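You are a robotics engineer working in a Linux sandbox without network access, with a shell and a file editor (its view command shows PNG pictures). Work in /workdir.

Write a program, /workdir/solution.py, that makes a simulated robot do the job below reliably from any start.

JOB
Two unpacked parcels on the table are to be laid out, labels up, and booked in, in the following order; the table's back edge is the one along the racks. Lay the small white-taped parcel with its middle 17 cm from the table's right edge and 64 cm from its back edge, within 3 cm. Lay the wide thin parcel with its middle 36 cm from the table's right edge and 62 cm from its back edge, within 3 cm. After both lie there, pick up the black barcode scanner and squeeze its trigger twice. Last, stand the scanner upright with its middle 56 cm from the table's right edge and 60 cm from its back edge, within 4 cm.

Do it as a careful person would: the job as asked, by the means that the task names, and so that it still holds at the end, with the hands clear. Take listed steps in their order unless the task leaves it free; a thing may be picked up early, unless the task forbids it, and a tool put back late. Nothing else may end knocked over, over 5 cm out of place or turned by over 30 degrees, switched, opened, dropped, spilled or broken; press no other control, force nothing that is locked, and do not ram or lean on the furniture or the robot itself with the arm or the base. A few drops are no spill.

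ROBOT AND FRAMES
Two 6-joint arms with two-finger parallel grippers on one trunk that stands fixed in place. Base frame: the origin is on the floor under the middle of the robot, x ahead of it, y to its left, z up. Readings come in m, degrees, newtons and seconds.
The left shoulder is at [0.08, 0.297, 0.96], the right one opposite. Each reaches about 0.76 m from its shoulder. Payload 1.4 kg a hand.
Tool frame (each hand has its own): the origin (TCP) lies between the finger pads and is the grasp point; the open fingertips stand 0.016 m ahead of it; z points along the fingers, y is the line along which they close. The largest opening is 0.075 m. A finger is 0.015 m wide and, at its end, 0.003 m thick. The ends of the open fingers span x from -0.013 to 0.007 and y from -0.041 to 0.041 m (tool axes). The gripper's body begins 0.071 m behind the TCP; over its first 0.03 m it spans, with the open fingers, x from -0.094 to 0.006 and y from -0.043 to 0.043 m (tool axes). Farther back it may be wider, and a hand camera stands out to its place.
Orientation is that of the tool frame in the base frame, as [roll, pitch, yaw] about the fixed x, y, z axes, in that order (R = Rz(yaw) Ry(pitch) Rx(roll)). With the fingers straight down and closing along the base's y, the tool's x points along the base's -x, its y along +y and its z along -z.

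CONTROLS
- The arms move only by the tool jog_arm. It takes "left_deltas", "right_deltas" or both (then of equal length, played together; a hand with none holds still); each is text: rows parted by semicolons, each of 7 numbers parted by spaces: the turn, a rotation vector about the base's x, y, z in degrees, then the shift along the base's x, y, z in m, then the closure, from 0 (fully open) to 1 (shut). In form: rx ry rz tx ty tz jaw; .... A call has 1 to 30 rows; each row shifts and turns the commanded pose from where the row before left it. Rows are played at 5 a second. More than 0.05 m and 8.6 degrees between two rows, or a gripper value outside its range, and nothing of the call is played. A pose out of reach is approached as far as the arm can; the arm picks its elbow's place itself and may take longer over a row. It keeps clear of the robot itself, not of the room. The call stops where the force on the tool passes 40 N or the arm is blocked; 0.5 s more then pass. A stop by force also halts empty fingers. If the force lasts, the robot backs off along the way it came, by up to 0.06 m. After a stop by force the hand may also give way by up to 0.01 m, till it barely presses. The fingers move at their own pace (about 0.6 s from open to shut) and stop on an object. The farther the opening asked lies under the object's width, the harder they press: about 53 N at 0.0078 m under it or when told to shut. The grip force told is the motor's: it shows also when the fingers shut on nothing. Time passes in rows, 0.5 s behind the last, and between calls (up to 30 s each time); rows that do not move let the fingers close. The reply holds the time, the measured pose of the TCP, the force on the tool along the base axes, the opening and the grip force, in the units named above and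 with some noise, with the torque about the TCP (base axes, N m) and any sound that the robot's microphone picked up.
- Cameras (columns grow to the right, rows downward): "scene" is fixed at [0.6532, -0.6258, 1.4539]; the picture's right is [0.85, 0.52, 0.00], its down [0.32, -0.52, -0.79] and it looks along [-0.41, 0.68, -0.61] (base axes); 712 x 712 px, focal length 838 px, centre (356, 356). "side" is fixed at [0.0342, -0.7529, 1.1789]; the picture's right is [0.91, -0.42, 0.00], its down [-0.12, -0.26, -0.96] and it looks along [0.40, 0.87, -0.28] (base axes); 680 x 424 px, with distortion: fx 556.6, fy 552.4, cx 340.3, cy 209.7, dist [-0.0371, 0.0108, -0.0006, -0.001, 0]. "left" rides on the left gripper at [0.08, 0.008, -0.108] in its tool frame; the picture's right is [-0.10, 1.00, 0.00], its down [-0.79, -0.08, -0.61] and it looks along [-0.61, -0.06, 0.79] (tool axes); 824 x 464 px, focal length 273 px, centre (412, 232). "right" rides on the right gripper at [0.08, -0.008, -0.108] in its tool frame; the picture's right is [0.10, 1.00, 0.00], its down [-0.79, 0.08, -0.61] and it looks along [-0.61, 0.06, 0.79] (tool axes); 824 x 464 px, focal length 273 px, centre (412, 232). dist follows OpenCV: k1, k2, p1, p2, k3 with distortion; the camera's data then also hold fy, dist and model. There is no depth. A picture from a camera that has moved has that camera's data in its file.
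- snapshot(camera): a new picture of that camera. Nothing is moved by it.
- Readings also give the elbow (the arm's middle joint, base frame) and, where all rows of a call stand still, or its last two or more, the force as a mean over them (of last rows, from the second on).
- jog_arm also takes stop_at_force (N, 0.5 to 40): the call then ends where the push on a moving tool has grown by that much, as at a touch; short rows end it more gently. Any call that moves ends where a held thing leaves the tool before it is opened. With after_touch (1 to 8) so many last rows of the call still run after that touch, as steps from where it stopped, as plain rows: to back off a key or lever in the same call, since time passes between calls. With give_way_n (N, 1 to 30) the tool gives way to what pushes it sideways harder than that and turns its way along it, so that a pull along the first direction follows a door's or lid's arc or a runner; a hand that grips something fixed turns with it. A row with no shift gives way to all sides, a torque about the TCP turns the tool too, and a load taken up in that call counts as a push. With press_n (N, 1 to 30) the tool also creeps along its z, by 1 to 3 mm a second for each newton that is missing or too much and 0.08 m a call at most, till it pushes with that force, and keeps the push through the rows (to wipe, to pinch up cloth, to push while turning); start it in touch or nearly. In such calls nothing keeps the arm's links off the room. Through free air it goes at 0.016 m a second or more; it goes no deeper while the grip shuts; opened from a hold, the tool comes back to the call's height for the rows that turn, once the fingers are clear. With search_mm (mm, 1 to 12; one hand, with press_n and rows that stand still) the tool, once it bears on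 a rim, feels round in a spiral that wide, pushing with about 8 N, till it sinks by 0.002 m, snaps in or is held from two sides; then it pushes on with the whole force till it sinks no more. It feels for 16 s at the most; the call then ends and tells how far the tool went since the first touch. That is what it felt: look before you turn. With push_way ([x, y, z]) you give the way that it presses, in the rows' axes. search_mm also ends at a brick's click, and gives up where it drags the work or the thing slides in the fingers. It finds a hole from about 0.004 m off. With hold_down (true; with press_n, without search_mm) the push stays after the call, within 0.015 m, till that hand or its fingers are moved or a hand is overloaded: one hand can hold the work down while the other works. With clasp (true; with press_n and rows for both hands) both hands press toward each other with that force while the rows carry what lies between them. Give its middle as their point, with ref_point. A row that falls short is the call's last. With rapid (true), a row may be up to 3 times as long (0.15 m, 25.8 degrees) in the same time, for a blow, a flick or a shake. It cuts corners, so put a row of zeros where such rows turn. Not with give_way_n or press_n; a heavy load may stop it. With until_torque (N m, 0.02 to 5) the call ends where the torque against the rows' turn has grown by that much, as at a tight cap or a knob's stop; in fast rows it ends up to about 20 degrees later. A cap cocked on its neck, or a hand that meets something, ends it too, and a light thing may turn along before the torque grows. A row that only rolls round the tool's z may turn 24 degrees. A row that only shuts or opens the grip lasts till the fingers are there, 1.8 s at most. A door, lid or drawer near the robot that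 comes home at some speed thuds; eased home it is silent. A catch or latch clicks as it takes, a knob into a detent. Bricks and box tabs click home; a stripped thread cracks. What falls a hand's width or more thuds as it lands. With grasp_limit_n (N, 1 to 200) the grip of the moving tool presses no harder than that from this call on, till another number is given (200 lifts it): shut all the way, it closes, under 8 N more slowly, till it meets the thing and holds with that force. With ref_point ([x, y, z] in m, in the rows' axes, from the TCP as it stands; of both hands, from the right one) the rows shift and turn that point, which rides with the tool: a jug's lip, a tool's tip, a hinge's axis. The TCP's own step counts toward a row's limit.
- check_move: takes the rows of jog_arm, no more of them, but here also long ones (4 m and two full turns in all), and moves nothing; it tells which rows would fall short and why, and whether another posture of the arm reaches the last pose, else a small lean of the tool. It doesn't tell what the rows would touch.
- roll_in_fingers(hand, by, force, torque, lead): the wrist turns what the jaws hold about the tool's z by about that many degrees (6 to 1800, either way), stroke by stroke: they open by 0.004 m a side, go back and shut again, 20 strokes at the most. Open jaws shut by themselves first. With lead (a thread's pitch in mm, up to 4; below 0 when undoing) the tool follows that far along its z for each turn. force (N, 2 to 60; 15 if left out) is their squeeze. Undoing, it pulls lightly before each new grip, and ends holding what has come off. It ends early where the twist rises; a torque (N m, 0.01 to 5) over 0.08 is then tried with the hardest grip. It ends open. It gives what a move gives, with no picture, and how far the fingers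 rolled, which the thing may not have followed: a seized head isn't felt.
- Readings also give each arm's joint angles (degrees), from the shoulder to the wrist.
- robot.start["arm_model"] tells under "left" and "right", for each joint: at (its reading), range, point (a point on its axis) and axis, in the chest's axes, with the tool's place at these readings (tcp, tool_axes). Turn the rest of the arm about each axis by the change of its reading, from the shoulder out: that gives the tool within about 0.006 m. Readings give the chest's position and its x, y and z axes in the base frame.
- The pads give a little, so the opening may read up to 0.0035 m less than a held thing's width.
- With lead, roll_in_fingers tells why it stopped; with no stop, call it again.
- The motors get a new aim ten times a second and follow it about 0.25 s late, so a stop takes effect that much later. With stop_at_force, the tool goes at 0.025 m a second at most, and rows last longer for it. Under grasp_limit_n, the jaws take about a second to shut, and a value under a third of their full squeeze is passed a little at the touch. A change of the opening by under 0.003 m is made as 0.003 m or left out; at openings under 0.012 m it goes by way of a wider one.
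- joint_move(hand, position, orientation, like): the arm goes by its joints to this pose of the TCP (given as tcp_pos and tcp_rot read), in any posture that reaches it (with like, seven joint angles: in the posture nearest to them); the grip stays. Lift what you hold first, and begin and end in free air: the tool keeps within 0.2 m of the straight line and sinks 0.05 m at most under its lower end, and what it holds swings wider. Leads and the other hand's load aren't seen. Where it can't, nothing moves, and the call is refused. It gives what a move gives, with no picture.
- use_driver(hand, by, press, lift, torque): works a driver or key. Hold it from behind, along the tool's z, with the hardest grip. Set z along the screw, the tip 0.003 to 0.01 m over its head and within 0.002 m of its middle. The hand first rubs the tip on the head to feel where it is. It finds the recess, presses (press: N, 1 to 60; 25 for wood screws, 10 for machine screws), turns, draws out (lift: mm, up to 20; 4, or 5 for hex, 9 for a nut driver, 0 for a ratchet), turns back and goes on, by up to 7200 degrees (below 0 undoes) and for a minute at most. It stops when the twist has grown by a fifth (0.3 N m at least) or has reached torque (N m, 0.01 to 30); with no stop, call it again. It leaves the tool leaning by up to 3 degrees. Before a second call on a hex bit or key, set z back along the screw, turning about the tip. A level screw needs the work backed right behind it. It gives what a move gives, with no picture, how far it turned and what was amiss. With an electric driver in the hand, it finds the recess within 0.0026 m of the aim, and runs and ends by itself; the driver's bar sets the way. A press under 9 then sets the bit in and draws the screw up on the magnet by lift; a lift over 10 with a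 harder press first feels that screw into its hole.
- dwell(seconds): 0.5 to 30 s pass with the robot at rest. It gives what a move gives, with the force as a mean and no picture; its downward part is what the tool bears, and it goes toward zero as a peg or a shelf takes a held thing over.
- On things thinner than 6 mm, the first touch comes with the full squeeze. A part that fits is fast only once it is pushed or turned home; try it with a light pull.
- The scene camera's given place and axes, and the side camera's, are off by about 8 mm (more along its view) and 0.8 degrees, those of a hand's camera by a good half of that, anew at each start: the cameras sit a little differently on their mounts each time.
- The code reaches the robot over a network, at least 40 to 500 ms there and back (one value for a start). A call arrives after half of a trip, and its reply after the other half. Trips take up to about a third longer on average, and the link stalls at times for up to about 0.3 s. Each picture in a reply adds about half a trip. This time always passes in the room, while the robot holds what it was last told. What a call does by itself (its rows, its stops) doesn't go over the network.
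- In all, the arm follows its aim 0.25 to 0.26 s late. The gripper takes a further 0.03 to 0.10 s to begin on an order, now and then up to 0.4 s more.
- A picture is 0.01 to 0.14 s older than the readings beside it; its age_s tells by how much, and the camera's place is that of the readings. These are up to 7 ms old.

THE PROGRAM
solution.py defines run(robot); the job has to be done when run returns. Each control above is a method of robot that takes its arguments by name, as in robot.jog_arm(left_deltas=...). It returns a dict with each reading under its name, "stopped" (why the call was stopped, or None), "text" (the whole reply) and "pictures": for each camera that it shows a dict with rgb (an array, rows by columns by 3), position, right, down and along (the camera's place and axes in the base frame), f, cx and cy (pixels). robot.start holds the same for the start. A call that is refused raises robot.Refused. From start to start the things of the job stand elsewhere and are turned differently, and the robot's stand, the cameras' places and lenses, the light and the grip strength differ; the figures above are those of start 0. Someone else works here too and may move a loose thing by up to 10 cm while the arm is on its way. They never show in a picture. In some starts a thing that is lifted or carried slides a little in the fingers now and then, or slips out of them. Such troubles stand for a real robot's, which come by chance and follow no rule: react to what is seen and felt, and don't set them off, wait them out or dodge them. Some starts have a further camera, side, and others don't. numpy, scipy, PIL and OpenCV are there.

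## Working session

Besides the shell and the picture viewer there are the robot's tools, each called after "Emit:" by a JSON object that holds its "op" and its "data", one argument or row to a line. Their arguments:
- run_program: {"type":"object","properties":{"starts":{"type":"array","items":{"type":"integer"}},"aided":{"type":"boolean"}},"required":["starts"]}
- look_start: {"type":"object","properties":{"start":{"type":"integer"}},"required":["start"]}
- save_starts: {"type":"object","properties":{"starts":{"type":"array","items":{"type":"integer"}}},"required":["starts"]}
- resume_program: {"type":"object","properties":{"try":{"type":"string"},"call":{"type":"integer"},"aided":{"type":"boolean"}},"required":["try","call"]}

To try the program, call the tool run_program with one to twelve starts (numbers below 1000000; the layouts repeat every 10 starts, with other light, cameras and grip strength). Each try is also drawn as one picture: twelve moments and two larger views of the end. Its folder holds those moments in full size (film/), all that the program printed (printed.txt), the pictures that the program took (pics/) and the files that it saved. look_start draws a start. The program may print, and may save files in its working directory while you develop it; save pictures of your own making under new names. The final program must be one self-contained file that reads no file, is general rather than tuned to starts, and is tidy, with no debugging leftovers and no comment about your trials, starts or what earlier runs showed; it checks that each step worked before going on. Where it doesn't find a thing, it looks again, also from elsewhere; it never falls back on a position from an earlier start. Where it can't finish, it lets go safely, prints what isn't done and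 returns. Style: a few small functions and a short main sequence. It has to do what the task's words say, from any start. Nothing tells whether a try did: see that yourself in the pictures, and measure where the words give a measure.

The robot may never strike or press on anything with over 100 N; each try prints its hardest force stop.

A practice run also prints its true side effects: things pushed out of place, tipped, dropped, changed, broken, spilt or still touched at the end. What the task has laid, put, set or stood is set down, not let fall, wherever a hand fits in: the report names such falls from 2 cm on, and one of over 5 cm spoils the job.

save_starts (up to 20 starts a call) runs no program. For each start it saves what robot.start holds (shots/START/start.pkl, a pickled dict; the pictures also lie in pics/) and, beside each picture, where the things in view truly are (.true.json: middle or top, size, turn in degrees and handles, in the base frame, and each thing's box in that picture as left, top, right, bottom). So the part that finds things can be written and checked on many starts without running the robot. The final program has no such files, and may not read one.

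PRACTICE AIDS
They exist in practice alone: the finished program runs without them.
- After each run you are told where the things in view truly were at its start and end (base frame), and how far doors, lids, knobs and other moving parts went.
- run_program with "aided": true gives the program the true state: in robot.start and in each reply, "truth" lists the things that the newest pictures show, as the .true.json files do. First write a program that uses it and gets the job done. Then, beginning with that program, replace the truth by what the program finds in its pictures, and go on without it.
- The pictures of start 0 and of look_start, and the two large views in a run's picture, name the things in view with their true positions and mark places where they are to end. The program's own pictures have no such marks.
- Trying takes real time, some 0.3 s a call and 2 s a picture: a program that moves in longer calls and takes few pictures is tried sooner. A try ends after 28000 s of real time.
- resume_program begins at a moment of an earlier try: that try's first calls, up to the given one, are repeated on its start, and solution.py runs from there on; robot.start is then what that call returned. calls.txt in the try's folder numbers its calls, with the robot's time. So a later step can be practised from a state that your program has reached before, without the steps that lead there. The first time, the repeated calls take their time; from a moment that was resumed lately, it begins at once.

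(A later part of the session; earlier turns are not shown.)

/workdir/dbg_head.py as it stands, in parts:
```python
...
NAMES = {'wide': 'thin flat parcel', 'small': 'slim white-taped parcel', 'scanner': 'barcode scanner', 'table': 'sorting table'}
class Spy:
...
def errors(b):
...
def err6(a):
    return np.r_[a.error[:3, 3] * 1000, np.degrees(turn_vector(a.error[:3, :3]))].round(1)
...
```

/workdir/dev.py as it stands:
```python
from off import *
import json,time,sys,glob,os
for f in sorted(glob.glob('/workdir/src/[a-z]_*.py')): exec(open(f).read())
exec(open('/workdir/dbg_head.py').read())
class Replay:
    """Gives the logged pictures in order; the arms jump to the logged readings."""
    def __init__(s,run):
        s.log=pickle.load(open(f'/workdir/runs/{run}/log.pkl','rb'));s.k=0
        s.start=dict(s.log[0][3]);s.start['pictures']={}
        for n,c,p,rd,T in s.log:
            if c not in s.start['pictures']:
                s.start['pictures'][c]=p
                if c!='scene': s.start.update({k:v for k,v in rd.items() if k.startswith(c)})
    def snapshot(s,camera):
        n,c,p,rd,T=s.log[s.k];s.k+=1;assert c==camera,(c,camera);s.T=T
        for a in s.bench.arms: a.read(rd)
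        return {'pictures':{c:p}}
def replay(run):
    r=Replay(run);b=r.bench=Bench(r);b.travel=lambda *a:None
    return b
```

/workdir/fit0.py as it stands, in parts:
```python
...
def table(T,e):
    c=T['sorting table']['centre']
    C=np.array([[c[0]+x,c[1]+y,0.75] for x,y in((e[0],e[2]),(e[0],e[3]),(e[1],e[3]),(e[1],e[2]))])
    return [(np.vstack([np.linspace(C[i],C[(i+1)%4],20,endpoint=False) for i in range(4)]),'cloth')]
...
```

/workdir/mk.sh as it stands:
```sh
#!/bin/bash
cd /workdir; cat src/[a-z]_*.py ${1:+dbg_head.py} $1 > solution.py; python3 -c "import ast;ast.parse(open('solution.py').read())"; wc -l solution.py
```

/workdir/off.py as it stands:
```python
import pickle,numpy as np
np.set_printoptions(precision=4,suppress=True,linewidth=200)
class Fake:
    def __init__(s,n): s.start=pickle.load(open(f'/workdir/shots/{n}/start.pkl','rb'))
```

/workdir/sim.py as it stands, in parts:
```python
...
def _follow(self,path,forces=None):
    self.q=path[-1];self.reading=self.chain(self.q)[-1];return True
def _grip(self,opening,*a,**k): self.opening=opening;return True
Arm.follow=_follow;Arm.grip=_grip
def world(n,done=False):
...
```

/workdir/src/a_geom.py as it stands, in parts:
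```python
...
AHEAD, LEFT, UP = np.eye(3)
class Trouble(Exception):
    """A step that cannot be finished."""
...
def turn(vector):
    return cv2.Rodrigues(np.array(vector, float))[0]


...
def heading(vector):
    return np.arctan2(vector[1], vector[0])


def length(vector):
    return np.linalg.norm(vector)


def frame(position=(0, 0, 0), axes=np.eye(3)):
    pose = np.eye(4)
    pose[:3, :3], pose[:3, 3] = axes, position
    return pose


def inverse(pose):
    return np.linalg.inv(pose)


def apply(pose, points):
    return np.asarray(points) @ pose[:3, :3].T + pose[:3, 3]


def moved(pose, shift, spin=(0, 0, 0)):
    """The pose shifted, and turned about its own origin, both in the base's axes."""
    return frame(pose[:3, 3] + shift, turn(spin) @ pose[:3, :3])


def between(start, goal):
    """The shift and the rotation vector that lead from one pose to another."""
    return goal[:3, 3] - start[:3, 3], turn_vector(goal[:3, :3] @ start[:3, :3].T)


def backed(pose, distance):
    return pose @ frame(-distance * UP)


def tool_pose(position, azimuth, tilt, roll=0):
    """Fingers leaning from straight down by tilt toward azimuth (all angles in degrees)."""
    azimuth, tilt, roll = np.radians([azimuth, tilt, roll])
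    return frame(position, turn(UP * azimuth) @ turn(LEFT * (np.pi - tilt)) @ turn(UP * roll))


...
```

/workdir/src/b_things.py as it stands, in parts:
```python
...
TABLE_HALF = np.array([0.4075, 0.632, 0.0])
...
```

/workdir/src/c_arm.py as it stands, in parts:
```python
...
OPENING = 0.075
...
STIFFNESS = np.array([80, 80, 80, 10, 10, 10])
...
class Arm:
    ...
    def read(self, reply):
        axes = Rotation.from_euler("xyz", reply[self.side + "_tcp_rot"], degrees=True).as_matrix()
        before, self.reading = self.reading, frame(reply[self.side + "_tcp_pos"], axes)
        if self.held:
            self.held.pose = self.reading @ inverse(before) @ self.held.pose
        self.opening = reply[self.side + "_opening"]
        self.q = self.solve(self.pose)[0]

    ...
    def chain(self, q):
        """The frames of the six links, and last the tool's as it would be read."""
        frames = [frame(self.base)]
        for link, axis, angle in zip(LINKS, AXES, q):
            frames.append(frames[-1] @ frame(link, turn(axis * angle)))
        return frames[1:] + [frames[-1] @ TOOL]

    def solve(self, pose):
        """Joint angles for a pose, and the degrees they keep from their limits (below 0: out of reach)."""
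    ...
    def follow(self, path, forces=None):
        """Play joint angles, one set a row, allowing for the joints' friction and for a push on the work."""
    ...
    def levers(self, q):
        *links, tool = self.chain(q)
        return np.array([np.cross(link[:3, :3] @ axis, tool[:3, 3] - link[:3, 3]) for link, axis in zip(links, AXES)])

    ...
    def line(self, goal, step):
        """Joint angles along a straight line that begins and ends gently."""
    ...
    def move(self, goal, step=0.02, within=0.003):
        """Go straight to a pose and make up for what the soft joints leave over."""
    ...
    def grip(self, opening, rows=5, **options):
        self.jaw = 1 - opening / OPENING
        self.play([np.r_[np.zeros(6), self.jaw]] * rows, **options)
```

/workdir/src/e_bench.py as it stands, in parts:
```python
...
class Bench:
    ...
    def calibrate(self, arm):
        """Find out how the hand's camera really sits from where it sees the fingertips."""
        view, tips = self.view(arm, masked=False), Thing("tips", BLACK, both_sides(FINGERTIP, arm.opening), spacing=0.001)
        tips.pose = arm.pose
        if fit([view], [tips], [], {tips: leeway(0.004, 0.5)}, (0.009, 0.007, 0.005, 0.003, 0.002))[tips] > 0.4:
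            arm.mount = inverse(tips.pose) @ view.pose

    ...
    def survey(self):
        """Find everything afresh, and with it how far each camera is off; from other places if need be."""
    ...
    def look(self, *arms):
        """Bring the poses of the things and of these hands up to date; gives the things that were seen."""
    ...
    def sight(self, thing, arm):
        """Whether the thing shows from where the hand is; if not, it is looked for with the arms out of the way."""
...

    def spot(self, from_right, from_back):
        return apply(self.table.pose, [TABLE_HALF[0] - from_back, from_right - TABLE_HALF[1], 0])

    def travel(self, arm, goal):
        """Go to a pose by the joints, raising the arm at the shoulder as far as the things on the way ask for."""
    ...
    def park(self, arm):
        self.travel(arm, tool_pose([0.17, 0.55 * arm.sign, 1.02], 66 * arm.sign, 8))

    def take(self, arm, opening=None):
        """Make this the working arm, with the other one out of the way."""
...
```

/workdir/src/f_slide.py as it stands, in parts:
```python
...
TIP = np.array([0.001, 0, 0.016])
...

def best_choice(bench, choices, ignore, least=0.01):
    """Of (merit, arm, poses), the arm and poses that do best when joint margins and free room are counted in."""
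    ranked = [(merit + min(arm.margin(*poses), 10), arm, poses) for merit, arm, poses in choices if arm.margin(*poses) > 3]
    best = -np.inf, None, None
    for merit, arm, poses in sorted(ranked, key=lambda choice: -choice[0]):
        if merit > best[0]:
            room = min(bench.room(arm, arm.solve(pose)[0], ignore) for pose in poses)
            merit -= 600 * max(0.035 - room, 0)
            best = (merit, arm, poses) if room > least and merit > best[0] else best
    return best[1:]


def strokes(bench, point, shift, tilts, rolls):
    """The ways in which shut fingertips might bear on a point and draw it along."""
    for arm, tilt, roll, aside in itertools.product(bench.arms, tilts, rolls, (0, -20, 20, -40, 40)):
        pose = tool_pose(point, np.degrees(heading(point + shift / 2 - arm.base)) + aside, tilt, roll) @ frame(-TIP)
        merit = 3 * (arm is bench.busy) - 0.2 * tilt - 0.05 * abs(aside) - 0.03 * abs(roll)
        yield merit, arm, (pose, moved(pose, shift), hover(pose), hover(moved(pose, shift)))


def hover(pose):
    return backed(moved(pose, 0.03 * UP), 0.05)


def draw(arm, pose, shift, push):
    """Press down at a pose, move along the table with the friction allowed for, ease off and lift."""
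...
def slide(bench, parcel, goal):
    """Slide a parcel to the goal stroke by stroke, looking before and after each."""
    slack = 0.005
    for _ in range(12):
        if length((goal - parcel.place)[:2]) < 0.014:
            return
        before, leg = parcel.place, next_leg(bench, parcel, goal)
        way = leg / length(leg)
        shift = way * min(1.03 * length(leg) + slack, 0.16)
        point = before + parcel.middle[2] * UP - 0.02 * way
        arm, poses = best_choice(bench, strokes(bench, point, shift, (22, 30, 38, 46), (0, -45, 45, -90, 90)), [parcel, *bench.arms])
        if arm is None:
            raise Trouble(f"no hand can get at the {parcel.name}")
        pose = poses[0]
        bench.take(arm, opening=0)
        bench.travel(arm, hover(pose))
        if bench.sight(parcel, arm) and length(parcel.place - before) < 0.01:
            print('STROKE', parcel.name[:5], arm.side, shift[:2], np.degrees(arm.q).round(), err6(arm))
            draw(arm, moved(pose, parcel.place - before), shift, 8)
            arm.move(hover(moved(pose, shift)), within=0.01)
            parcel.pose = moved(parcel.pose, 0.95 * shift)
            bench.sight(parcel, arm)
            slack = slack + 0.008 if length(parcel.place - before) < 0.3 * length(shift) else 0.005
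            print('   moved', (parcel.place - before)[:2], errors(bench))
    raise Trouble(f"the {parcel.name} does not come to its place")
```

```bash
cd /workdir && python3 - <<'E'
p='src/f_slide.py';s=open(p).read()
a=s.index('def best_choice');b=s.index('def hover')
s=s[:a]+'''def strokes(bench, arms, point, shift, tilts, rolls):
    """The ways in which shut fingertips might bear on a point and draw it along."""
    for arm, tilt, roll, aside in itertools.product(arms, tilts, rolls, (0, -20, 20, -40, 40)):
        pose = tool_pose(point, np.degrees(heading(point + shift / 2 - arm.base)) + aside, tilt, roll) @ frame(-TIP)
        merit = 3 * (arm is bench.busy) - 0.2 * tilt - 0.05 * abs(aside) - 0.03 * abs(roll)
        yield merit, [(arm, each) for each in (pose, moved(pose, shift), hover(pose), hover(moved(pose, shift)))]


'''+s[b:]
a=s.index('        arm, poses = best_choice');b=s.index('        bench.take(arm, opening=0)')
s=s[:a]+'''        choices = strokes(bench, bench.arms, point, shift, (22, 30, 38, 46), (0, -45, 45, -90, 90))
        arm, pose = bench.choose(choices, ignore=[parcel])
        if arm is None:
            raise Trouble(f"no hand can get at the {parcel.name}")
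'''+s[b:]
open(p,'w').write(s)
p='src/e_bench.py';s=open(p).read()
s=s.replace('''    def spot(self''','''    def choose(self, choices, ignore=(), least=0.01):
        """Pick among (merit, [(arm, pose), ...]) with joint margins and free room counted in; gives its first pair."""
        rated = [(merit, min(arm.margin(pose) for arm, pose in stages), stages) for merit, stages in choices]
        best = -np.inf, (None, None)
        for merit, margin, stages in sorted(rated, key=lambda choice: -choice[0] - min(choice[1], 10)):
            merit += min(margin, 10)
            if margin > 3 and merit > best[0]:
                room = min(self.room(arm, arm.solve(pose)[0], [*ignore, *self.arms]) for arm, pose in stages)
                merit -= 600 * max(0.035 - room, 0)
                best = (merit, stages[0]) if room > least and merit > best[0] else best
        return best[1]

    def spot(self''')
open(p,'w').write(s)
E
cat > src/g_scanner.py <<'E'


# ---------------------------------------------------------------- the scanner

HEEL, TRIGGER = np.array([-0.046, 0, 0.003]), np.array([0.013, 0, 0.121])
ON_HEAD, SQUEEZED = (0.058, 0.072), (0.040, 0.056)
LIFT = 0.06


def head_grasp(tilt):
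    """A hand's pose on the head, in the scanner's frame: from behind, or from in front if the tilt is below 0."""
    return tool_pose([0.02, 0, 0.17], 180 * (tilt < 0), abs(tilt))


def stances(bench, hold, goal):
    """The ways in which the left hand, holding the scanner like this, might bring it upright over the goal."""
    for yaw in np.radians(range(0, 360, 10)):
        pose = frame(goal + 0.03 * UP, turn(UP * yaw)) @ frame(-bench.scanner.middle * [1, 1, 0]) @ hold
        yield 0.1 * bench.left.margin(pose), [(bench.left, each) for each in (pose, backed(pose, 0.05))]


def grasps(bench, goal):
    """The ways in which the left hand might take the head so that it can also put the scanner down."""
    for tilt in (-54, -46, -38, -30, 30, 38, 46, 54):
        pose = bench.scanner.pose @ head_grasp(tilt)
        _, last = max(stances(bench, head_grasp(tilt), goal), key=lambda choice: choice[0])
        first = [(bench.left, each) for each in (pose, backed(pose, 0.09), moved(pose, LIFT * UP))]
        yield -0.1 * abs(abs(tilt) - 40), first + last


def pinches(bench, pose):
    """The ways in which the right hand, upside down, might take trigger and handle between its fingers."""
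    side = np.sign(pose[:3, 1] @ LEFT)
    for tilt in (74, 80, 86):
        pinch = pose @ tool_pose(TRIGGER + 0.004 * side * LEFT, 90 * side, tilt, 180)
        yield -0.2 * abs(tilt - 80), [(bench.right, pinch), (bench.right, backed(pinch, 0.09))]


def meetings(bench, hold, goal):
    """The ways in which the left hand might hold the scanner out to the right one, low over the table."""
    for x, y, yaw, lean in itertools.product((-0.14, -0.11, -0.08), (-0.03, 0.02), range(6, 47, 8), (0, 8, 16)):
        axes = turn(UP * np.radians(yaw)) @ turn(-AHEAD * np.radians(lean)) @ turn(UP * np.pi * (hold[0, 2] < 0))
        pose = frame(goal + [x, y, LIFT + TRIGGER[2]], axes) @ frame(-TRIGGER)
        for merit, stages in pinches(bench, pose):
            yield merit + 20 * x - 0.1 * lean, [(bench.left, pose @ hold), *stages]


def approach(bench, arm, hold, distances):
    """Close in along the fingers on a pose given in the scanner's frame, for as long as the scanner stays put."""
    scanner = bench.scanner
    for distance in distances:
        before = scanner.place
        if not bench.sight(scanner, arm):
            return False
        print('   near', arm.side, distance, inverse(scanner.pose @ hold)[:3] @ arm.pose[:, 3], err6(arm), errors(bench))
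        if length(scanner.place - before) > 0.02 or arm.margin(scanner.pose @ hold) < 0:
            arm.move(backed(arm.pose, 0.03), within=0.01)
            return False
        arm.move(backed(scanner.pose @ hold, distance), 0.012, 0.002)
    return True


def swing_round(bench):
    """Draw the scanner's heel sideways, which swings it round for the hand."""
    arm, scanner = bench.left, bench.scanner
    bench.take(arm, opening=0)
    before, heel, side = scanner.pose, apply(scanner.pose, HEEL), scanner.pose[:3, 1]
    shift = 0.08 * side * np.sign(side @ (arm.base - heel))
    if apply(inverse(bench.table.pose), heel + shift)[0] + TABLE_HALF[0] < 0.06:
        shift = -shift
    _, pose = bench.choose(strokes(bench, [arm], heel + 0.02 * UP, shift, (30, 38, 46), (-90, -70, 70, 90)), least=0.007)
    if pose is None:
        raise Trouble("no hand can get at the scanner")
    bench.travel(arm, backed(pose, 0.08))
    if approach(bench, arm, inverse(before) @ pose, [0.03, 0]):
        print('SWING', shift, np.degrees(arm.q).round(), err6(arm), errors(bench))
        draw(arm, moved(scanner.pose @ inverse(before) @ pose, -0.02 * UP), shift, 5)
        arm.move(backed(arm.pose, 0.07), within=0.01)
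        scanner.pose = moved(scanner.pose, 0.7 * shift)
        bench.sight(scanner, arm)
        print('   swung', np.degrees(between(before, scanner.pose)[1][2]), between(before, scanner.pose)[0], errors(bench))


def pick_up(bench, goal):
    """Take the scanner by the head with the left hand and lift it off the table."""
    arm, scanner = bench.left, bench.scanner
    for _ in range(8):
        _, pose = bench.choose(grasps(bench, goal), ignore=[scanner])
        if pose is None:
            swing_round(bench)
            continue
        hold = inverse(scanner.pose) @ pose
        bench.take(arm, OPENING)
        bench.travel(arm, backed(pose, 0.09))
        if approach(bench, arm, hold, [0.045, 0]):
            print('GRASP', np.degrees(arm.q).round(), err6(arm), errors(bench))
            arm.grip(0, rows=8, grasp_limit_n=200)
            print('   opening', arm.opening)
            if ON_HEAD[0] < arm.opening < ON_HEAD[1]:
                arm.held = scanner
                return arm.move(moved(arm.pose, LIFT * UP), 0.012, 0.005)
            let_go(arm)
    raise Trouble("the scanner cannot be picked up")


def let_go(arm):
    arm.held = None
    arm.grip(OPENING, rows=6)
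    arm.move(backed(arm.pose, 0.09), 0.012, 0.01)


def squeeze(bench, goal, times):
    """Hold the scanner out and let the right hand pinch trigger and handle; gives how often that worked."""
    left, right, scanner = bench.left, bench.right, bench.scanner
    bench.look(left)
    print('LIFTED', inverse(scanner.pose)[:3] @ left.pose[:, 3], errors(bench))
    _, pose = bench.choose(meetings(bench, inverse(scanner.pose) @ left.pose, goal), ignore=[scanner])
    if pose is None:
        raise Trouble("the hands cannot meet at the scanner")
    bench.travel(left, pose)
    right.grip(OPENING)
    bench.look(left)
    print('MEET', inverse(scanner.pose)[:3] @ left.pose[:, 3], errors(bench))
    _, pose = bench.choose(pinches(bench, scanner.pose), ignore=[scanner])
    if pose is None:
        raise Trouble("the right hand cannot reach the trigger")
    hold, done = inverse(scanner.pose) @ pose, 0
    bench.travel(right, backed(pose, 0.09))
    if approach(bench, right, hold, [0.045, 0]):
        for _ in range(times):
            right.grip(0.03, rows=7, grasp_limit_n=15)
            print('PINCH', right.opening, left.opening, errors(bench))
            done += SQUEEZED[0] < right.opening < SQUEEZED[1]
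            right.grip(OPENING)
        right.move(backed(right.pose, 0.09), 0.015, 0.01)
    bench.park(right)
    return done


def stand(bench, goal):
    """Set the scanner down upright on the goal."""
    arm, scanner = bench.left, bench.scanner
    for _ in range(2):
        bench.look(arm)
        print('STAND', inverse(scanner.pose)[:3] @ arm.pose[:, 3], errors(bench))
        _, pose = bench.choose(stances(bench, inverse(scanner.pose) @ arm.pose, goal))
        if pose is None:
            raise Trouble("the left hand cannot stand the scanner on its place")
        bench.travel(arm, pose)
    arm.move(moved(pose, -0.02 * UP), 0.01)
    touch = arm.line(moved(pose, -0.034 * UP), 0.004)
    arm.follow(touch + touch[-1:] * 4, np.r_[np.zeros(len(touch)), 1, 2, 3, 3][:, None] * -UP)
    print('DOWN', scanner.pose[:3, 3], errors(bench))
    let_go(arm)
E
cat > x5.py <<'E'
def run(robot):
    robot=Spy(robot);b=Bench(robot)
    try:
        for arm in b.arms:
            arm.move(moved(arm.pose,UP*(1.02-arm.pose[2,3])),within=0.01);b.park(arm);b.calibrate(arm)
        t=time.process_time()
        b.survey();print(errors(b),time.process_time()-t)
        slide(b,b.small,b.spot(.17,.64))
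        slide(b,b.wide,b.spot(.36,.62))
        g=b.spot(.56,.60)
        pick_up(b,g)
        n=squeeze(b,g,2)
        stand(b,g)
        b.park(b.left);robot.snapshot(camera='scene')
        T=robot.T;c=np.array(T['sorting table']['centre'][:2])
        print('RESULT',n,[((np.array(T[NAMES[k]]['centre'][:2])-(c+[.408-v,u-.635]))*1000).round() for k,u,v in(('small',.17,.64),('wide',.36,.62),('scanner',.56,.6))],time.process_time()-t)
    except Trouble as e: print('TROUBLE',e)
    finally: pickle.dump(robot.log,open('log.pkl','wb'))
E
cat > sim.py.new <<'E'
E
rm sim.py.new
python3 - <<'E'
p='/workdir/sim.py';s=open(p).read()
s=s.replace('''    self.q=path[-1];self.reading=self.chain(self.q)[-1];return True''','''    before=self.reading;self.q=path[-1];self.reading=self.chain(self.q)[-1]
    if self.held: self.held.pose=self.reading@inverse(before)@self.held.pose
    return True''')
s=s.replace('''def _grip(self,opening,*a,**k): self.opening=opening;return True''','''def _grip(self,opening,*a,**k):
    self.opening=.064 if k.get('grasp_limit_n')==200 else .05 if k else opening;return True''')
open(p,'w').write(s)
E
cat > t_all.py <<'E'
from sim import *
for n in map(int,sys.argv[1:]) if sys.argv[1:] else range(10):
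    b=world(n,True);g=b.spot(.56,.6)
    def print(*a):
        if a[0] in('SWING','GRASP'): builtins.print('   ',a[0],np.degrees(b.left.q).round())
        if a[0]=='SWING':
            s=a[1];sg=np.sign(np.cross(-b.scanner.pose[:3,0],s)[2]);b.scanner.pose=moved(b.scanner.pose,0,UP*sg*np.radians(20))
        if a[0]=='PINCH': builtins.print('   ',a[0],np.degrees(b.left.q).round(),np.degrees(b.right.q).round())
        if a[0]=='DOWN': builtins.print('   ',a[0],np.degrees(b.left.q).round(),b.scanner.place-g)
    t=time.time()
    try: pick_up(b,g);squeeze(b,g,1);stand(b,g);b.park(b.left)
    except Trouble as e: builtins.print(e)
    builtins.print(n,f'{time.time()-t:.1f}')
E
python3 t_all.py
```

```text
   near left 0.045 [-0.   -0.   -0.09] [0. 0. 0. 0. 0. 0.] 
   near left 0 [-0.     0.    -0.045] [0. 0. 0. 0. 0. 0.] 
GRASP [ -7.   1.  33.  20.  11. -15.] [0. 0. 0. 0. 0. 0.] 
   opening 0.064
LIFTED [0.02 0.   0.17] 
MEET [0.02 0.   0.17] 
   near right 0.045 [ 0.    0.   -0.09] [0. 0. 0. 0. 0. 0.] 
   near right 0 [-0.     0.    -0.045] [0. 0. 0. 0. 0. 0.] 
PINCH 0.05 0.064 
STAND [0.02 0.   0.17] 
STAND [0.02 0.   0.17] 
DOWN [0.4815 0.198  0.746 ] 
0 1.1
   near left 0.045 [-0.    0.   -0.09] [0. 0. 0. 0. 0. 0.] 
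   near left 0 [ 0.     0.    -0.045] [0. 0. 0. 0. 0. 0.] 
GRASP [ -3.  23.   2.  57. -37.  77.] [0. 0. 0. 0. 0. 0.] 
   opening 0.064
LIFTED [0.02 0.   0.17] 
MEET [0.02 0.   0.17] 
   near right 0.045 [-0.   -0.   -0.09] [0. 0. 0. 0. 0. 0.] 
   near right 0 [-0.    -0.    -0.045] [0. 0. 0. 0. 0. 0.] 
PINCH 0.05 0.064 
STAND [0.02 0.   0.17] 
STAND [0.02 0.   0.17] 
DOWN [0.5315 0.148  0.746 ] 
1 1.1
   near left 0.045 [ 0.   -0.   -0.09] [0. 0. 0. 0. 0. 0.] 
   near left 0 [ 0.    -0.    -0.045] [0. 0. 0. 0. 0. 0.] 
GRASP [  4.  42. -23.  35.   9. -11.] [0. 0. 0. 0. 0. 0.] 
   opening 0.064
LIFTED [0.02 0.   0.17] 
MEET [0.02 0.   0.17] 
   near right 0.045 [ 0.   -0.   -0.09] [0. 0. 0. 0. 0. 0.] 
   near right 0 [ 0.    -0.    -0.045] [0. 0. 0. 0. 0. 0.] 
PINCH 0.05 0.064 
STAND [0.02 0.   0.17] 
STAND [0.02 0.   0.17] 
DOWN [0.5815 0.148  0.746 ] 
2 0.9
the left arm finds no free way
3 0.8
   near left 0.045 [ 0.    0.   -0.09] [0. 0. 0. 0. 0. 0.] 
   near left 0 [ 0.     0.    -0.045] [0. 0. 0. 0. 0. 0.] 
GRASP [-4. 18. 13. 21.  5. -7.] [0. 0. 0. 0. 0. 0.] 
   opening 0.064
LIFTED [0.02 0.   0.17] 
MEET [ 0.02 -0.    0.17] 
   near right 0.045 [ 0.   -0.   -0.09] [0. 0. 0. 0. 0. 0.] 
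   near right 0 [ 0.    -0.    -0.045] [0. 0. 0. 0. 0. 0.] 
PINCH 0.05 0.064 
STAND [ 0.02 -0.    0.17] 
STAND [ 0.02 -0.    0.17] 
DOWN [0.4815 0.148  0.746 ] 
4 0.9
the left arm finds no free way
5 0.9
   near left 0.03 [-0.   -0.   -0.08] [0. 0. 0. 0. 0. 0.] 
   near left 0 [ 0.    0.   -0.03] [0. 0. 0. 0. 0. 0.] 
SWING [-0.0752 -0.0274 -0.    ] [ 25.  29.  35.  -4.  -4. -83.] [0. 0. 0. 0. 0. 0.] 
   swung 0.0 [-0.0526 -0.0192  0.    ] 
   near left 0.03 [ 0.   -0.   -0.08] [0. 0. 0. 0. 0. 0.] 
   near left 0 [ 0.   -0.   -0.03] [0. 0. 0. 0. 0. 0.] 
SWING [-0.0752 -0.0274 -0.    ] [ 27.  21.  49. -10.  -5. -82.] [0. 0. 0. 0. 0. 0.] 
   swung 0.0 [-0.0526 -0.0192  0.    ] 
   near left 0.045 [ 0.    0.   -0.09] [0. 0. 0. 0. 0. 0.] 
   near left 0 [ 0.     0.    -0.045] [0. 0. 0. 0. 0. 0.] 
GRASP [ 13.  12.  16.  59. -30.  82.] [0. 0. 0. 0. 0. 0.] 
   opening 0.064
LIFTED [0.02 0.   0.17] 
MEET [ 0.02 -0.    0.17] 
   near right 0.045 [ 0.   -0.   -0.09] [0. 0. 0. 0. 0. 0.] 
   near right 0 [ 0.    -0.    -0.045] [0. 0. 0. 0. 0. 0.] 
PINCH 0.05 0.064 
STAND [ 0.02 -0.    0.17] 
STAND [0.02 0.   0.17] 
DOWN [0.4815 0.148  0.746 ] 
6 2.1
   near left 0.045 [ 0.    0.   -0.09] [0. 0. 0. 0. 0. 0.] 
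   near left 0 [ 0.     0.    -0.045] [0. 0. 0. 0. 0. 0.] 
GRASP [-1. 20. 11. 22. -2.  2.] [0. 0. 0. 0. 0. 0.] 
   opening 0.064
LIFTED [ 0.02 -0.    0.17] 
MEET [0.02 0.   0.17] 
   near right 0.045 [-0.   -0.   -0.09] [0. 0. 0. 0. 0. 0.] 
   near right 0 [ 0.    -0.    -0.045] [0. 0. 0. 0. 0. 0.] 
PINCH 0.05 0.064 
STAND [0.02 0.   0.17] 
STAND [0.02 0.   0.17] 
DOWN [0.5315 0.148  0.746 ] 
7 0.7
   near left 0.045 [-0.    0.   -0.09] [0. 0. 0. 0. 0. 0.] 
   near left 0 [-0.     0.    -0.045] [0. 0. 0. 0. 0. 0.] 
GRASP [ -3.  -1.  34.  26. -23.  33.] [0. 0. 0. 0. 0. 0.] 
   opening 0.064
LIFTED [ 0.02 -0.    0.17] 
MEET [ 0.02 -0.    0.17] 
   near right 0.045 [-0.   -0.   -0.09] [0. 0. 0. 0. 0. 0.] 
   near right 0 [-0.    -0.    -0.045] [0. 0. 0. 0. 0. 0.] 
PINCH 0.05 0.064 
STAND [ 0.02 -0.    0.17] 
STAND [ 0.02 -0.    0.17] 
DOWN [0.5315 0.098  0.746 ] 
8 0.6
   near left 0.03 [-0.    0.   -0.08] [0. 0. 0. 0. 0. 0.] 
   near left 0 [-0.    0.   -0.03] [0. 0. 0. 0. 0. 0.] 
SWING [-0.0761 -0.0247 -0.    ] [ 38.  30.  32.   1. -15. -62.] [0. 0. 0. 0. 0. 0.] 
   swung 0.0 [-0.0533 -0.0173  0.    ] 
   near left 0.03 [ 0.   -0.   -0.08] [0. 0. 0. 0. 0. 0.] 
   near left 0 [-0.   -0.   -0.03] [0. 0. 0. 0. 0. 0.] 
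SWING [0.0761 0.0247 0.    ] [ 48.  29.  42.  -8. -39. -18.] [0. 0. 0. 0. 0. 0.] 
   swung 0.0 [0.0533 0.0173 0.    ] 
   near left 0.03 [-0.    0.   -0.08] [0. 0. 0. 0. 0. 0.] 
   near left 0 [-0.    0.   -0.03] [0. 0. 0. 0. 0. 0.] 
SWING [-0.0761 -0.0247 -0.    ] [ 38.  30.  32.   1. -15. -62.] [0. 0. 0. 0. 0. 0.] 
   swung 0.0 [-0.0533 -0.0173  0.    ] 
   near left 0.03 [ 0.   -0.   -0.08] [0. 0. 0. 0. 0. 0.] 
   near left 0 [-0.   -0.   -0.03] [0. 0. 0. 0. 0. 0.] 
SWING [0.0761 0.0247 0.    ] [ 48.  29.  42.  -8. -39. -18.] [0. 0. 0. 0. 0. 0.] 
   swung 0.0 [0.0533 0.0173 0.    ] 
   near left 0.03 [-0.    0.   -0.08] [0. 0. 0. 0. 0. 0.] 
   near left 0 [-0.    0.   -0.03] [0. 0. 0. 0. 0. 0.] 
SWING [-0.0761 -0.0247 -0.    ] [ 38.  30.  32.   1. -15. -62.] [0. 0. 0. 0. 0. 0.] 
   swung 0.0 [-0.0533 -0.0173  0.    ] 
   near left 0.03 [ 0.   -0.   -0.08] [0. 0. 0. 0. 0. 0.] 
   near left 0 [-0.   -0.   -0.03] [0. 0. 0. 0. 0. 0.] 
SWING [0.0761 0.0247 0.    ] [ 48.  29.  42.  -8. -39. -18.] [0. 0. 0. 0. 0. 0.] 
   swung 0.0 [0.0533 0.0173 0.    ] 
   near left 0.03 [-0.    0.   -0.08] [0. 0. 0. 0. 0. 0.] 
   near left 0 [-0.    0.   -0.03] [0. 0. 0. 0. 0. 0.] 
SWING [-0.0761 -0.0247 -0.    ] [ 38.  30.  32.   1. -15. -62.] [0. 0. 0. 0. 0. 0.] 
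   swung 0.0 [-0.0533 -0.0173  0.    ] 
   near left 0.03 [ 0.   -0.   -0.08] [0. 0. 0. 0. 0. 0.] 
   near left 0 [-0.   -0.   -0.03] [0. 0. 0. 0. 0. 0.] 
SWING [0.0761 0.0247 0.    ] [ 48.  29.  42.  -8. -39. -18.] [0. 0. 0. 0. 0. 0.] 
   swung 0.0 [0.0533 0.0173 0.    ] 
the scanner cannot be picked up
9 2.8
```

```bash
cd /workdir && python3 - <<'E'
p='src/g_scanner.py';s=open(p).read()
s=s.replace('''    bench.travel(arm, backed(pose, 0.08))
    if approach(bench, arm, inverse(before) @ pose, [0.03, 0]):''','''    bench.travel(arm, backed(pose, 0.16))
    if approach(bench, arm, inverse(before) @ pose, [0.08, 0.03, 0]):''')
open(p,'w').write(s)
E
cat > t_all.py <<'E'
from sim import *
import dev
for n in map(int,sys.argv[1:]) if sys.argv[1:] else range(10):
    b=world(n,True);g=b.spot(.56,.6)
    def pr(*a):
        if a[0] in('SWING','GRASP'): builtins.print('   ',a[0],np.degrees(b.left.q).round())
        if a[0]=='SWING':
            s=a[1];sg=np.sign(np.cross(-b.scanner.pose[:3,0],s)[2]);b.scanner.pose=moved(b.scanner.pose,0,UP*sg*np.radians(20))
    dev.print=pr
    t=time.time()
    try: pick_up(b,g);squeeze(b,g,1);stand(b,g);b.park(b.left)
    except Trouble as e: builtins.print(e)
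    builtins.print(n,f'{time.time()-t:.1f}')
E
python3 t_all.py 3 5 6 9; ./mk.sh x5.py
```

```text
    SWING [-23.  45.   4.  13.  14.  65.]
    SWING [-30.  39.  17.   9.  30.  23.]
    SWING [-25.  46.   4.  13.  13.  66.]
    SWING [-35.  40.  22.  -2.  37.  24.]
    SWING [-27.  46.   3.  14.  13.  66.]
    SWING [-37.  41.  20.  -1.  37.  24.]
    SWING [-29.  47.   1.  14.  13.  66.]
    SWING [-39.  42.  19.  -0.  37.  24.]
the scanner cannot be picked up
3 4.3
    SWING [-13.  38.  19.   7.  14.  64.]
    GRASP [ -5.  27.  -4.  62.  38. -83.]
5 1.6
    SWING [ 25.  29.  35.  -4.  -4. -83.]
the left arm finds no free way
6 0.6
    SWING [ 38.  30.  32.   1. -15. -62.]
    GRASP [ 27.  15.  13.  53. -37.  76.]
9 1.6
978 solution.py
```

Emit:
{"op": "run_program", "data": {
  "starts": [0,7],
  "aided": true
}}

```text
start 0: the program ran to its end; ended at 239 s after 122 calls; force stops 0; side effects: none; picture: runs/016_start0/film.png
truly, at the start (base frame, m): slim white-taped parcel middle [0.489, 0.018, 0.777], turned 0.0 degrees; sorting table middle [0.674, 0.27, 0.375], turned -90.0 degrees; thin flat parcel middle [0.434, 0.138, 0.772], turned 0.0 degrees; barcode scanner middle [0.449, 0.277, 0.846], turned -79.0 degrees; barcode scanner trigger middle [0.416, 0.27, 0.875], turned to -0.0 degrees (shut 0.0, open 12.0)
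truly, at the end (base frame, m): slim white-taped parcel middle [0.45, -0.191, 0.777], turned -1.0 degrees; sorting table middle [0.674, 0.27, 0.375], turned -90.0 degrees; thin flat parcel middle [0.471, -0.004, 0.772], turned -1.0 degrees; barcode scanner middle [0.479, 0.188, 0.846], turned -111.0 degrees; barcode scanner trigger middle [0.448, 0.2, 0.875], turned to -0.0 degrees (shut 0.0, open 12.0)
truly, parts that move: barcode scanner trigger turns from 0 (shut) to 12 (open) degrees: -0 at the start, -0 to 12 on the way, -0 at the end
RESULT 2 [array([8., 4.]), array([9., 1.]), array([-3., -7.])] 28.139951330000002

start 7: the program ran to its end; ended at 291 s after 141 calls; force stops 0; side effects: none; picture: runs/016_start7/film.png
truly, at the start (base frame, m): slim white-taped parcel middle [0.472, 0.011, 0.777], turned 0.0 degrees; sorting table middle [0.724, 0.22, 0.375], turned -90.0 degrees; thin flat parcel middle [0.544, 0.16, 0.772], turned 0.0 degrees; barcode scanner middle [0.504, 0.288, 0.846], turned 86.0 degrees; barcode scanner trigger middle [0.537, 0.285, 0.875], turned to -0.0 degrees (shut 0.0, open 12.0)
truly, at the end (base frame, m): slim white-taped parcel middle [0.494, -0.249, 0.777], turned -1.0 degrees; sorting table middle [0.724, 0.22, 0.375], turned -90.0 degrees; thin flat parcel middle [0.516, -0.046, 0.772], turned 0.0 degrees; barcode scanner middle [0.53, 0.141, 0.846], turned 71.0 degrees; barcode scanner trigger middle [0.561, 0.13, 0.875], turned to -0.0 degrees (shut 0.0, open 12.0)
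truly, parts that move: barcode scanner trigger turns from 0 (shut) to 12 (open) degrees: -0 at the start, -0 to 12 on the way, -0 at the end
BLOCKED right stopped in row 14 (right hand): the arm was blocked (hand on something outside); the commanded pose is now the measured one []
BLOCKED right stopped in row 16 (right hand): the arm was blocked (hand on something outside); the commanded pose is now the measured one []
RESULT 2 [array([ 2., -4.]), array([4., 9.]), array([-2., -4.])] 28.829306459
```

View /workdir/runs/016_start0/film.png

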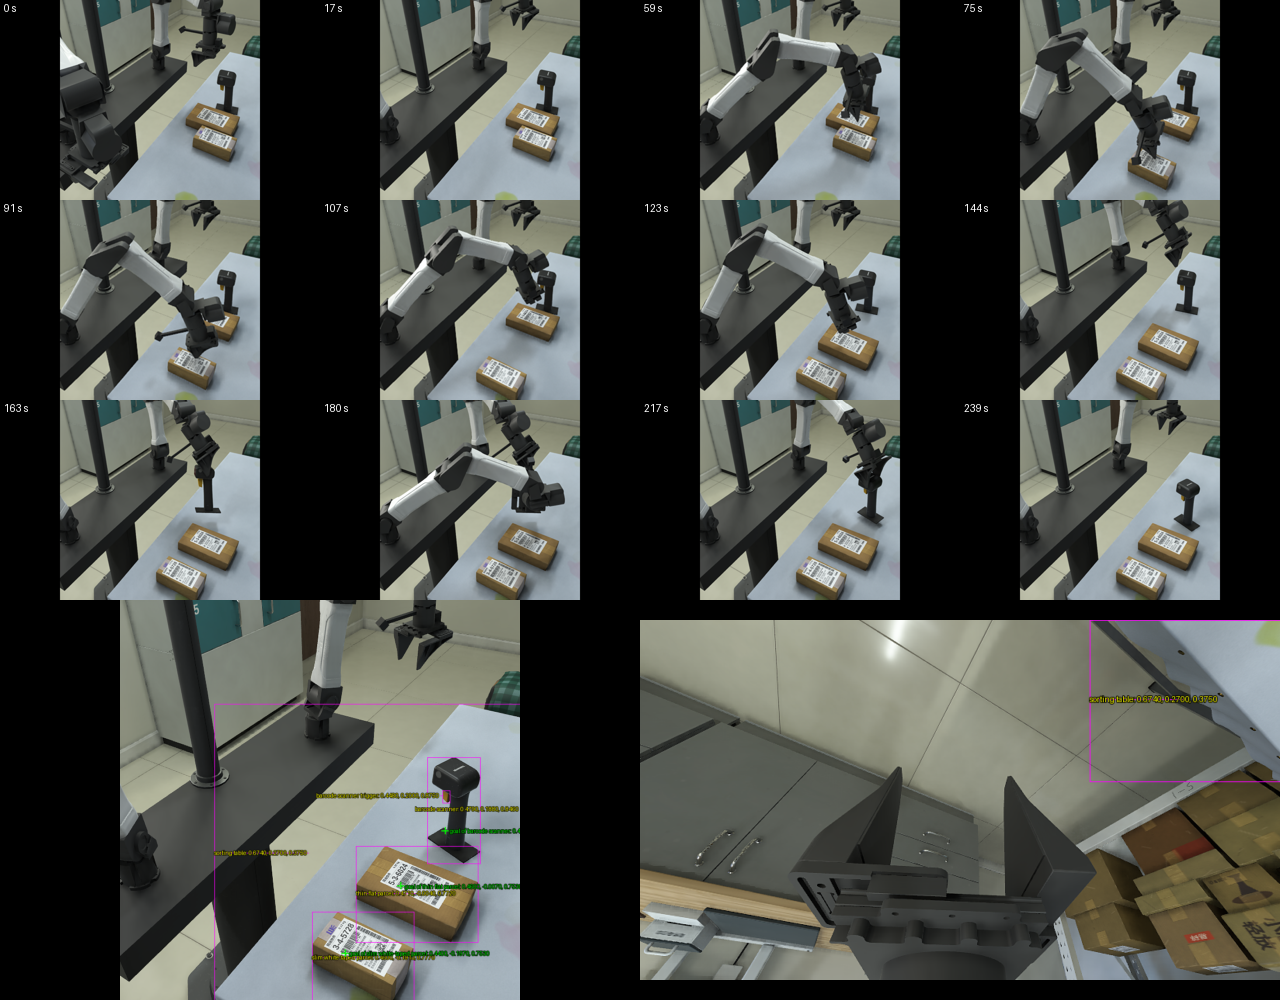

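```bash
cd /workdir && cut -c1-190 runs/016_start0/full.txt | tail -32; echo; cut -c1-190 runs/016_start7/full.txt | grep -v look
```

```text
   look  0.63 0.64 0.68 [0.61 0.82 0.91 0.94]
   moved [-0.0265 -0.1512] wide [1 6] 0.2 | small [1 5] -0.3 | scanner [0 5] 0.1 | table [0 7] 0.3
   look  0.73 0.56 0.67 [0.76 0.91 0.93 0.87]
STROKE small right [-0.0213 -0.0649] [25. 24.  5. 37. -0.  2.] [-2.9  4.8  1.8  1.7 -1.3  0.8]
   look  0.74 0.61 0.67 [0.79 0.93 0.91 0.88]
   moved [-0.011  -0.0583] wide [0 6] 0.3 | small [2 5] 0.6 | scanner [0 5] 0.1 | table [0 7] 0.3
   look  0.75 0.69 0.65 [0.6  0.95 0.72 0.85]
STROKE wide  right [ 0.0302 -0.1489] [ 47.  47. -25.  44.  -0.  92.] [ 5.5  5.7  5.1 -0.7 -2.3  0.9]
   look  0.76 0.71 0.60 [0.63 0.95 0.9  0.91]
   moved [ 0.0374 -0.1414] wide [1 6] 0.6 | small [2 5] 0.2 | scanner [0 4] -0.2 | table [0 7] 0.3
   look  0.72 0.63 0.67 [0.75 0.96 0.87 0.97]
   near left 0.045 [-0.0018  0.0012 -0.0952] [-2.   4.4 -7.6  0.  -3.7  1.5] wide [1 6] 0.2 | small [2 5] 0.4 | scanner [0 5] 0.5 | table [0 7] 0.3
   look  0.72 0.63 0.66 [0.73 0.95 0.86 0.96]
   near left 0 [-0.0004 -0.0019 -0.0456] [-1.3  3.2 -8.2  0.3 -3.6  1.6] wide [1 6] 0.1 | small [2 5] 0.4 | scanner [0 5] 0.5 | table [0 7] 0.3
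GRASP [ -6.   5.  29.  23.  11. -16.] [-1.3  3.2 -8.2  0.3 -3.6  1.6] wide [1 6] 0.1 | small [2 5] 0.4 | scanner [0 5] 0.5 | table [0 7] 0.3
   opening 0.0657
   look  0.72 0.63 [0.8  0.95 0.86 0.94]
LIFTED [0.0211 0.0002 0.1729] wide [1 7] 0.4 | small [2 5] 0.4 | scanner [0 8] 0.5 | table [0 7] 0.3
   look  0.71 0.63 [0.82 0.95 0.86 0.95]
MEET [ 0.0211 -0.      0.1729] wide [1 7] 0.3 | small [2 5] 0.4 | scanner [1 7] 0.3 | table [0 7] 0.3
   look  0.70 0.64 [0.73 0.92 0.86 0.93]
   near right 0.045 [-0.0113 -0.0033 -0.0821] [ 3.7  5.8  6.7  0.1 -3.4  0.5] wide [1 6] 0.3 | small [2 5] 0.4 | scanner [4 5] 0.4 | table [0 7] 0.3
   look  0.70 0.64 [0.73 0.93 0.86 0.91]
   near right 0 [-0.0012  0.0001 -0.0436] [-3.2  2.9 11.6 -0.7 -2.9  0.5] wide [1 6] 0.3 | small [2 5] 0.4 | scanner [0 5] 0.2 | table [0 7] 0.3
PINCH 0.0546 0.0657 wide [1 6] 0.3 | small [2 5] 0.4 | scanner [1 5] 0.2 | table [0 7] 0.3
PINCH 0.0542 0.0657 wide [1 6] 0.3 | small [2 5] 0.4 | scanner [1 6] 0.2 | table [0 7] 0.3
   look  0.71 0.63 [0.81 0.95 0.86 0.95]
STAND [0.0211 0.     0.1727] wide [1 7] 0.3 | small [2 5] 0.4 | scanner [1 6] 0.2 | table [0 7] 0.3
   look  0.66 0.43 [0.41 0.71 0.68 0.71]
STAND [ 0.0319 -0.0042  0.1802] wide [1 6] 0.2 | small [2 5] 0.5 | scanner [-3 22] 1.4 | table [0 7] 0.3
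DOWN [0.4761 0.2062 0.7414] wide [1 6] 0.2 | small [2 5] 0.5 | scanner [-2 24] 1.8 | table [0 7] 0.3
RESULT 2 [array([8., 4.]), array([9., 1.]), array([-3., -7.])] 28.139951330000002

SURVEY 1.17 0.64 [0.87 0.94 0.89 0.89]
wide [1 2] -0.2 | small [0 2] -0.2 | scanner [1 2] 0.0 | table [ 0 -1] -0.2 16.021826644
STROKE small right [ 0.0117 -0.1596] [ 40.  45. -28.  51.  -3.   5.] [5.2 1.1 3.4 0.6 0.7 2.4]
   moved [ 0.0168 -0.1506] wide [0 3] -0.3 | small [-1  2] -0.8 | scanner [1 3] -0.3 | table [ 0 -1] -0.2
STROKE small right [ 0.0022 -0.1131] [23. 29. -3. 41. -3.  4.] [4.1 3.9 1.8 0.4 0.1 2.6]
   moved [ 0.0044 -0.1095] wide [1 3] -0.3 | small [-1  2] -0.4 | scanner [1 1] -0.3 | table [ 0 -1] -0.2
STROKE wide  right [-0.0248 -0.1581] [ 41.  51. -17.   9.  -1.  88.] [ 0.8 -1.1  6.3  2.6 -0.9  3. ]
BLOCKED right stopped in row 14 (right hand): the arm was blocked (hand on something outside); the commanded pose is now the measured one []
   moved [-0.0005  0.0002] wide [0 3] -0.3 | small [-1  2] -0.5 | scanner [2 1] 0.3 | table [ 0 -1] -0.2
STROKE wide  right [-0.0244 -0.1581] [ 41.  52. -25.  23.   1.  89.] [-2.1 -0.6  6.6  1.9 -0.8  3.1]
BLOCKED right stopped in row 16 (right hand): the arm was blocked (hand on something outside); the commanded pose is now the measured one []
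   moved [-0.0187 -0.1354] wide [1 2] -0.8 | small [-1  2] -0.6 | scanner [2 1] -0.5 | table [ 0 -1] -0.2
STROKE wide  right [-0.0158 -0.0871] [ 37.  49. -32.  43.  -1.   1.] [4.3 1.2 5.4 0.6 0.1 2.6]
   moved [-0.0096 -0.0707] wide [0 3] 0.4 | small [-1  2] -0.1 | scanner [1 1] -0.1 | table [ 0 -1] -0.2
   near left 0.045 [-0.0003 -0.0027 -0.0869] [ 3.1  2.9  5.   0.3  1.4 -0.5] wide [0 3] 0.0 | small [-1  2] -0.6 | scanner [2 1] -0.2 | table [ 0 -1] -0.2
   near left 0 [ 0.001  -0.0021 -0.0448] [ 5.   0.6  4.7  0.4  1.7 -0.3] wide [0 3] -0.0 | small [-1  2] -0.5 | scanner [1 1] -0.2 | table [ 0 -1] -0.2
GRASP [-1. 19. 11. 21. -1.  2.] [ 5.   0.6  4.7  0.4  1.7 -0.3] wide [0 3] -0.0 | small [-1  2] -0.5 | scanner [1 1] -0.2 | table [ 0 -1] -0.2
   opening 0.0657
LIFTED [ 0.0197 -0.0001  0.172 ] wide [0 3] 0.2 | small [-1  2] -0.5 | scanner [1 5] -0.8 | table [ 0 -1] -0.2
MEET [ 0.0172 -0.0002  0.1745] wide [-1  3] 0.3 | small [-1  2] -0.5 | scanner [0 6] 0.5 | table [ 0 -1] -0.2
   near right 0.045 [-0.0091 -0.0032 -0.0878] [-1.5  2.1  0.  -0.  -0.7  2.9] wide [-1  3] 0.2 | small [-1  2] -0.5 | scanner [0 2] 0.9 | table [ 0 -1] -0.2
   near right 0 [-0.002  -0.0003 -0.0448] [-4.2  1.2  2.5 -0.5 -0.8  2.9] wide [-1  3] 0.1 | small [-1  2] -0.5 | scanner [0 3] 0.2 | table [ 0 -1] -0.2
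PINCH 0.0546 0.0657 wide [-1  3] 0.1 | small [-1  2] -0.5 | scanner [-1  3] -0.8 | table [ 0 -1] -0.2
PINCH 0.0546 0.0657 wide [-1  3] 0.1 | small [-1  2] -0.5 | scanner [-2  2] -0.8 | table [ 0 -1] -0.2
STAND [ 0.0176 -0.0002  0.1742] wide [-1  3] 0.2 | small [-1  2] -0.6 | scanner [0 5] 0.3 | table [ 0 -1] -0.2
STAND [0.0201 0.0001 0.1719] wide [0 3] 0.2 | small [-2  2] -0.7 | scanner [0 3] -0.8 | table [ 0 -1] -0.2
DOWN [0.5298 0.1464 0.7466] wide [0 3] 0.2 | small [-2  2] -0.7 | scanner [1 6] -0.7 | table [ 0 -1] -0.2
RESULT 2 [array([ 2., -4.]), array([4., 9.]), array([-2., -4.])] 28.829306459
```

```bash
cd /workdir && cat > t_blk.py <<'E'
from sim import *
b=world(7);R=b.right
for name,q,sh,N in (('ok',[40,45,-28,51,-3,5],[.01,-.16],8),('ok',[47,47,-25,44,0,92],[.03,-.15],8),('blk press',[41,51,-17,9,-1,88],[0,0],8),('blk drag',[41,52,-25,23,1,89],[-.024,-.158],8),('ok press',[41,52,-25,23,1,89],[0,0],8),('ok',[37,49,-32,43,-1,1],[-.016,-.087],8)):
    q=np.radians(q);p=R.chain(q)[-1];q=R.solve(moved(backed(p,-.05),-.03*UP))[0];p=R.chain(q)[-1]
    sh=np.r_[sh,0];F=-N*UP+0.55*(N+1.5)*sh/(length(sh)+1e-9)
    sp=R.levers(q)@F/STIFFNESS;s,w=between(p,R.chain(q+sp)[-1])
    print(name,np.degrees(sp).round(1),s,round(length(s),4),np.degrees(length(w)).round(1))
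E
python3 t_blk.py; grep -n -i "blocked" -B3 -A3 runs/016_start7/calls.txt | cut -c1-250 | head -30
```

```text
ok [-1.6  3.2  2.3  6.5 -3.8 -1.1] [-0.0226 -0.0517 -0.0399] 0.0691 12.9
ok [-1.7  3.6  2.6  8.4 -5.6 -1.5] [-0.0171 -0.0646 -0.0609] 0.0904 15.8
blk press [ 0.   3.7  2.4  8.  -1.3 -1.5] [-0.0358 -0.0361 -0.0797] 0.0946 14.3
blk drag [-1.5  4.1  3.  11.2 -4.2 -2.1] [-0.0338 -0.0656 -0.0892] 0.1158 19.0
ok press [ 0.   3.7  2.3  7.  -1.6 -1.3] [-0.0328 -0.0349 -0.0718] 0.0863 13.1
ok [-1.5  3.6  2.7  8.8 -3.3 -0.9] [-0.0354 -0.0561 -0.0543] 0.0857 15.6
```

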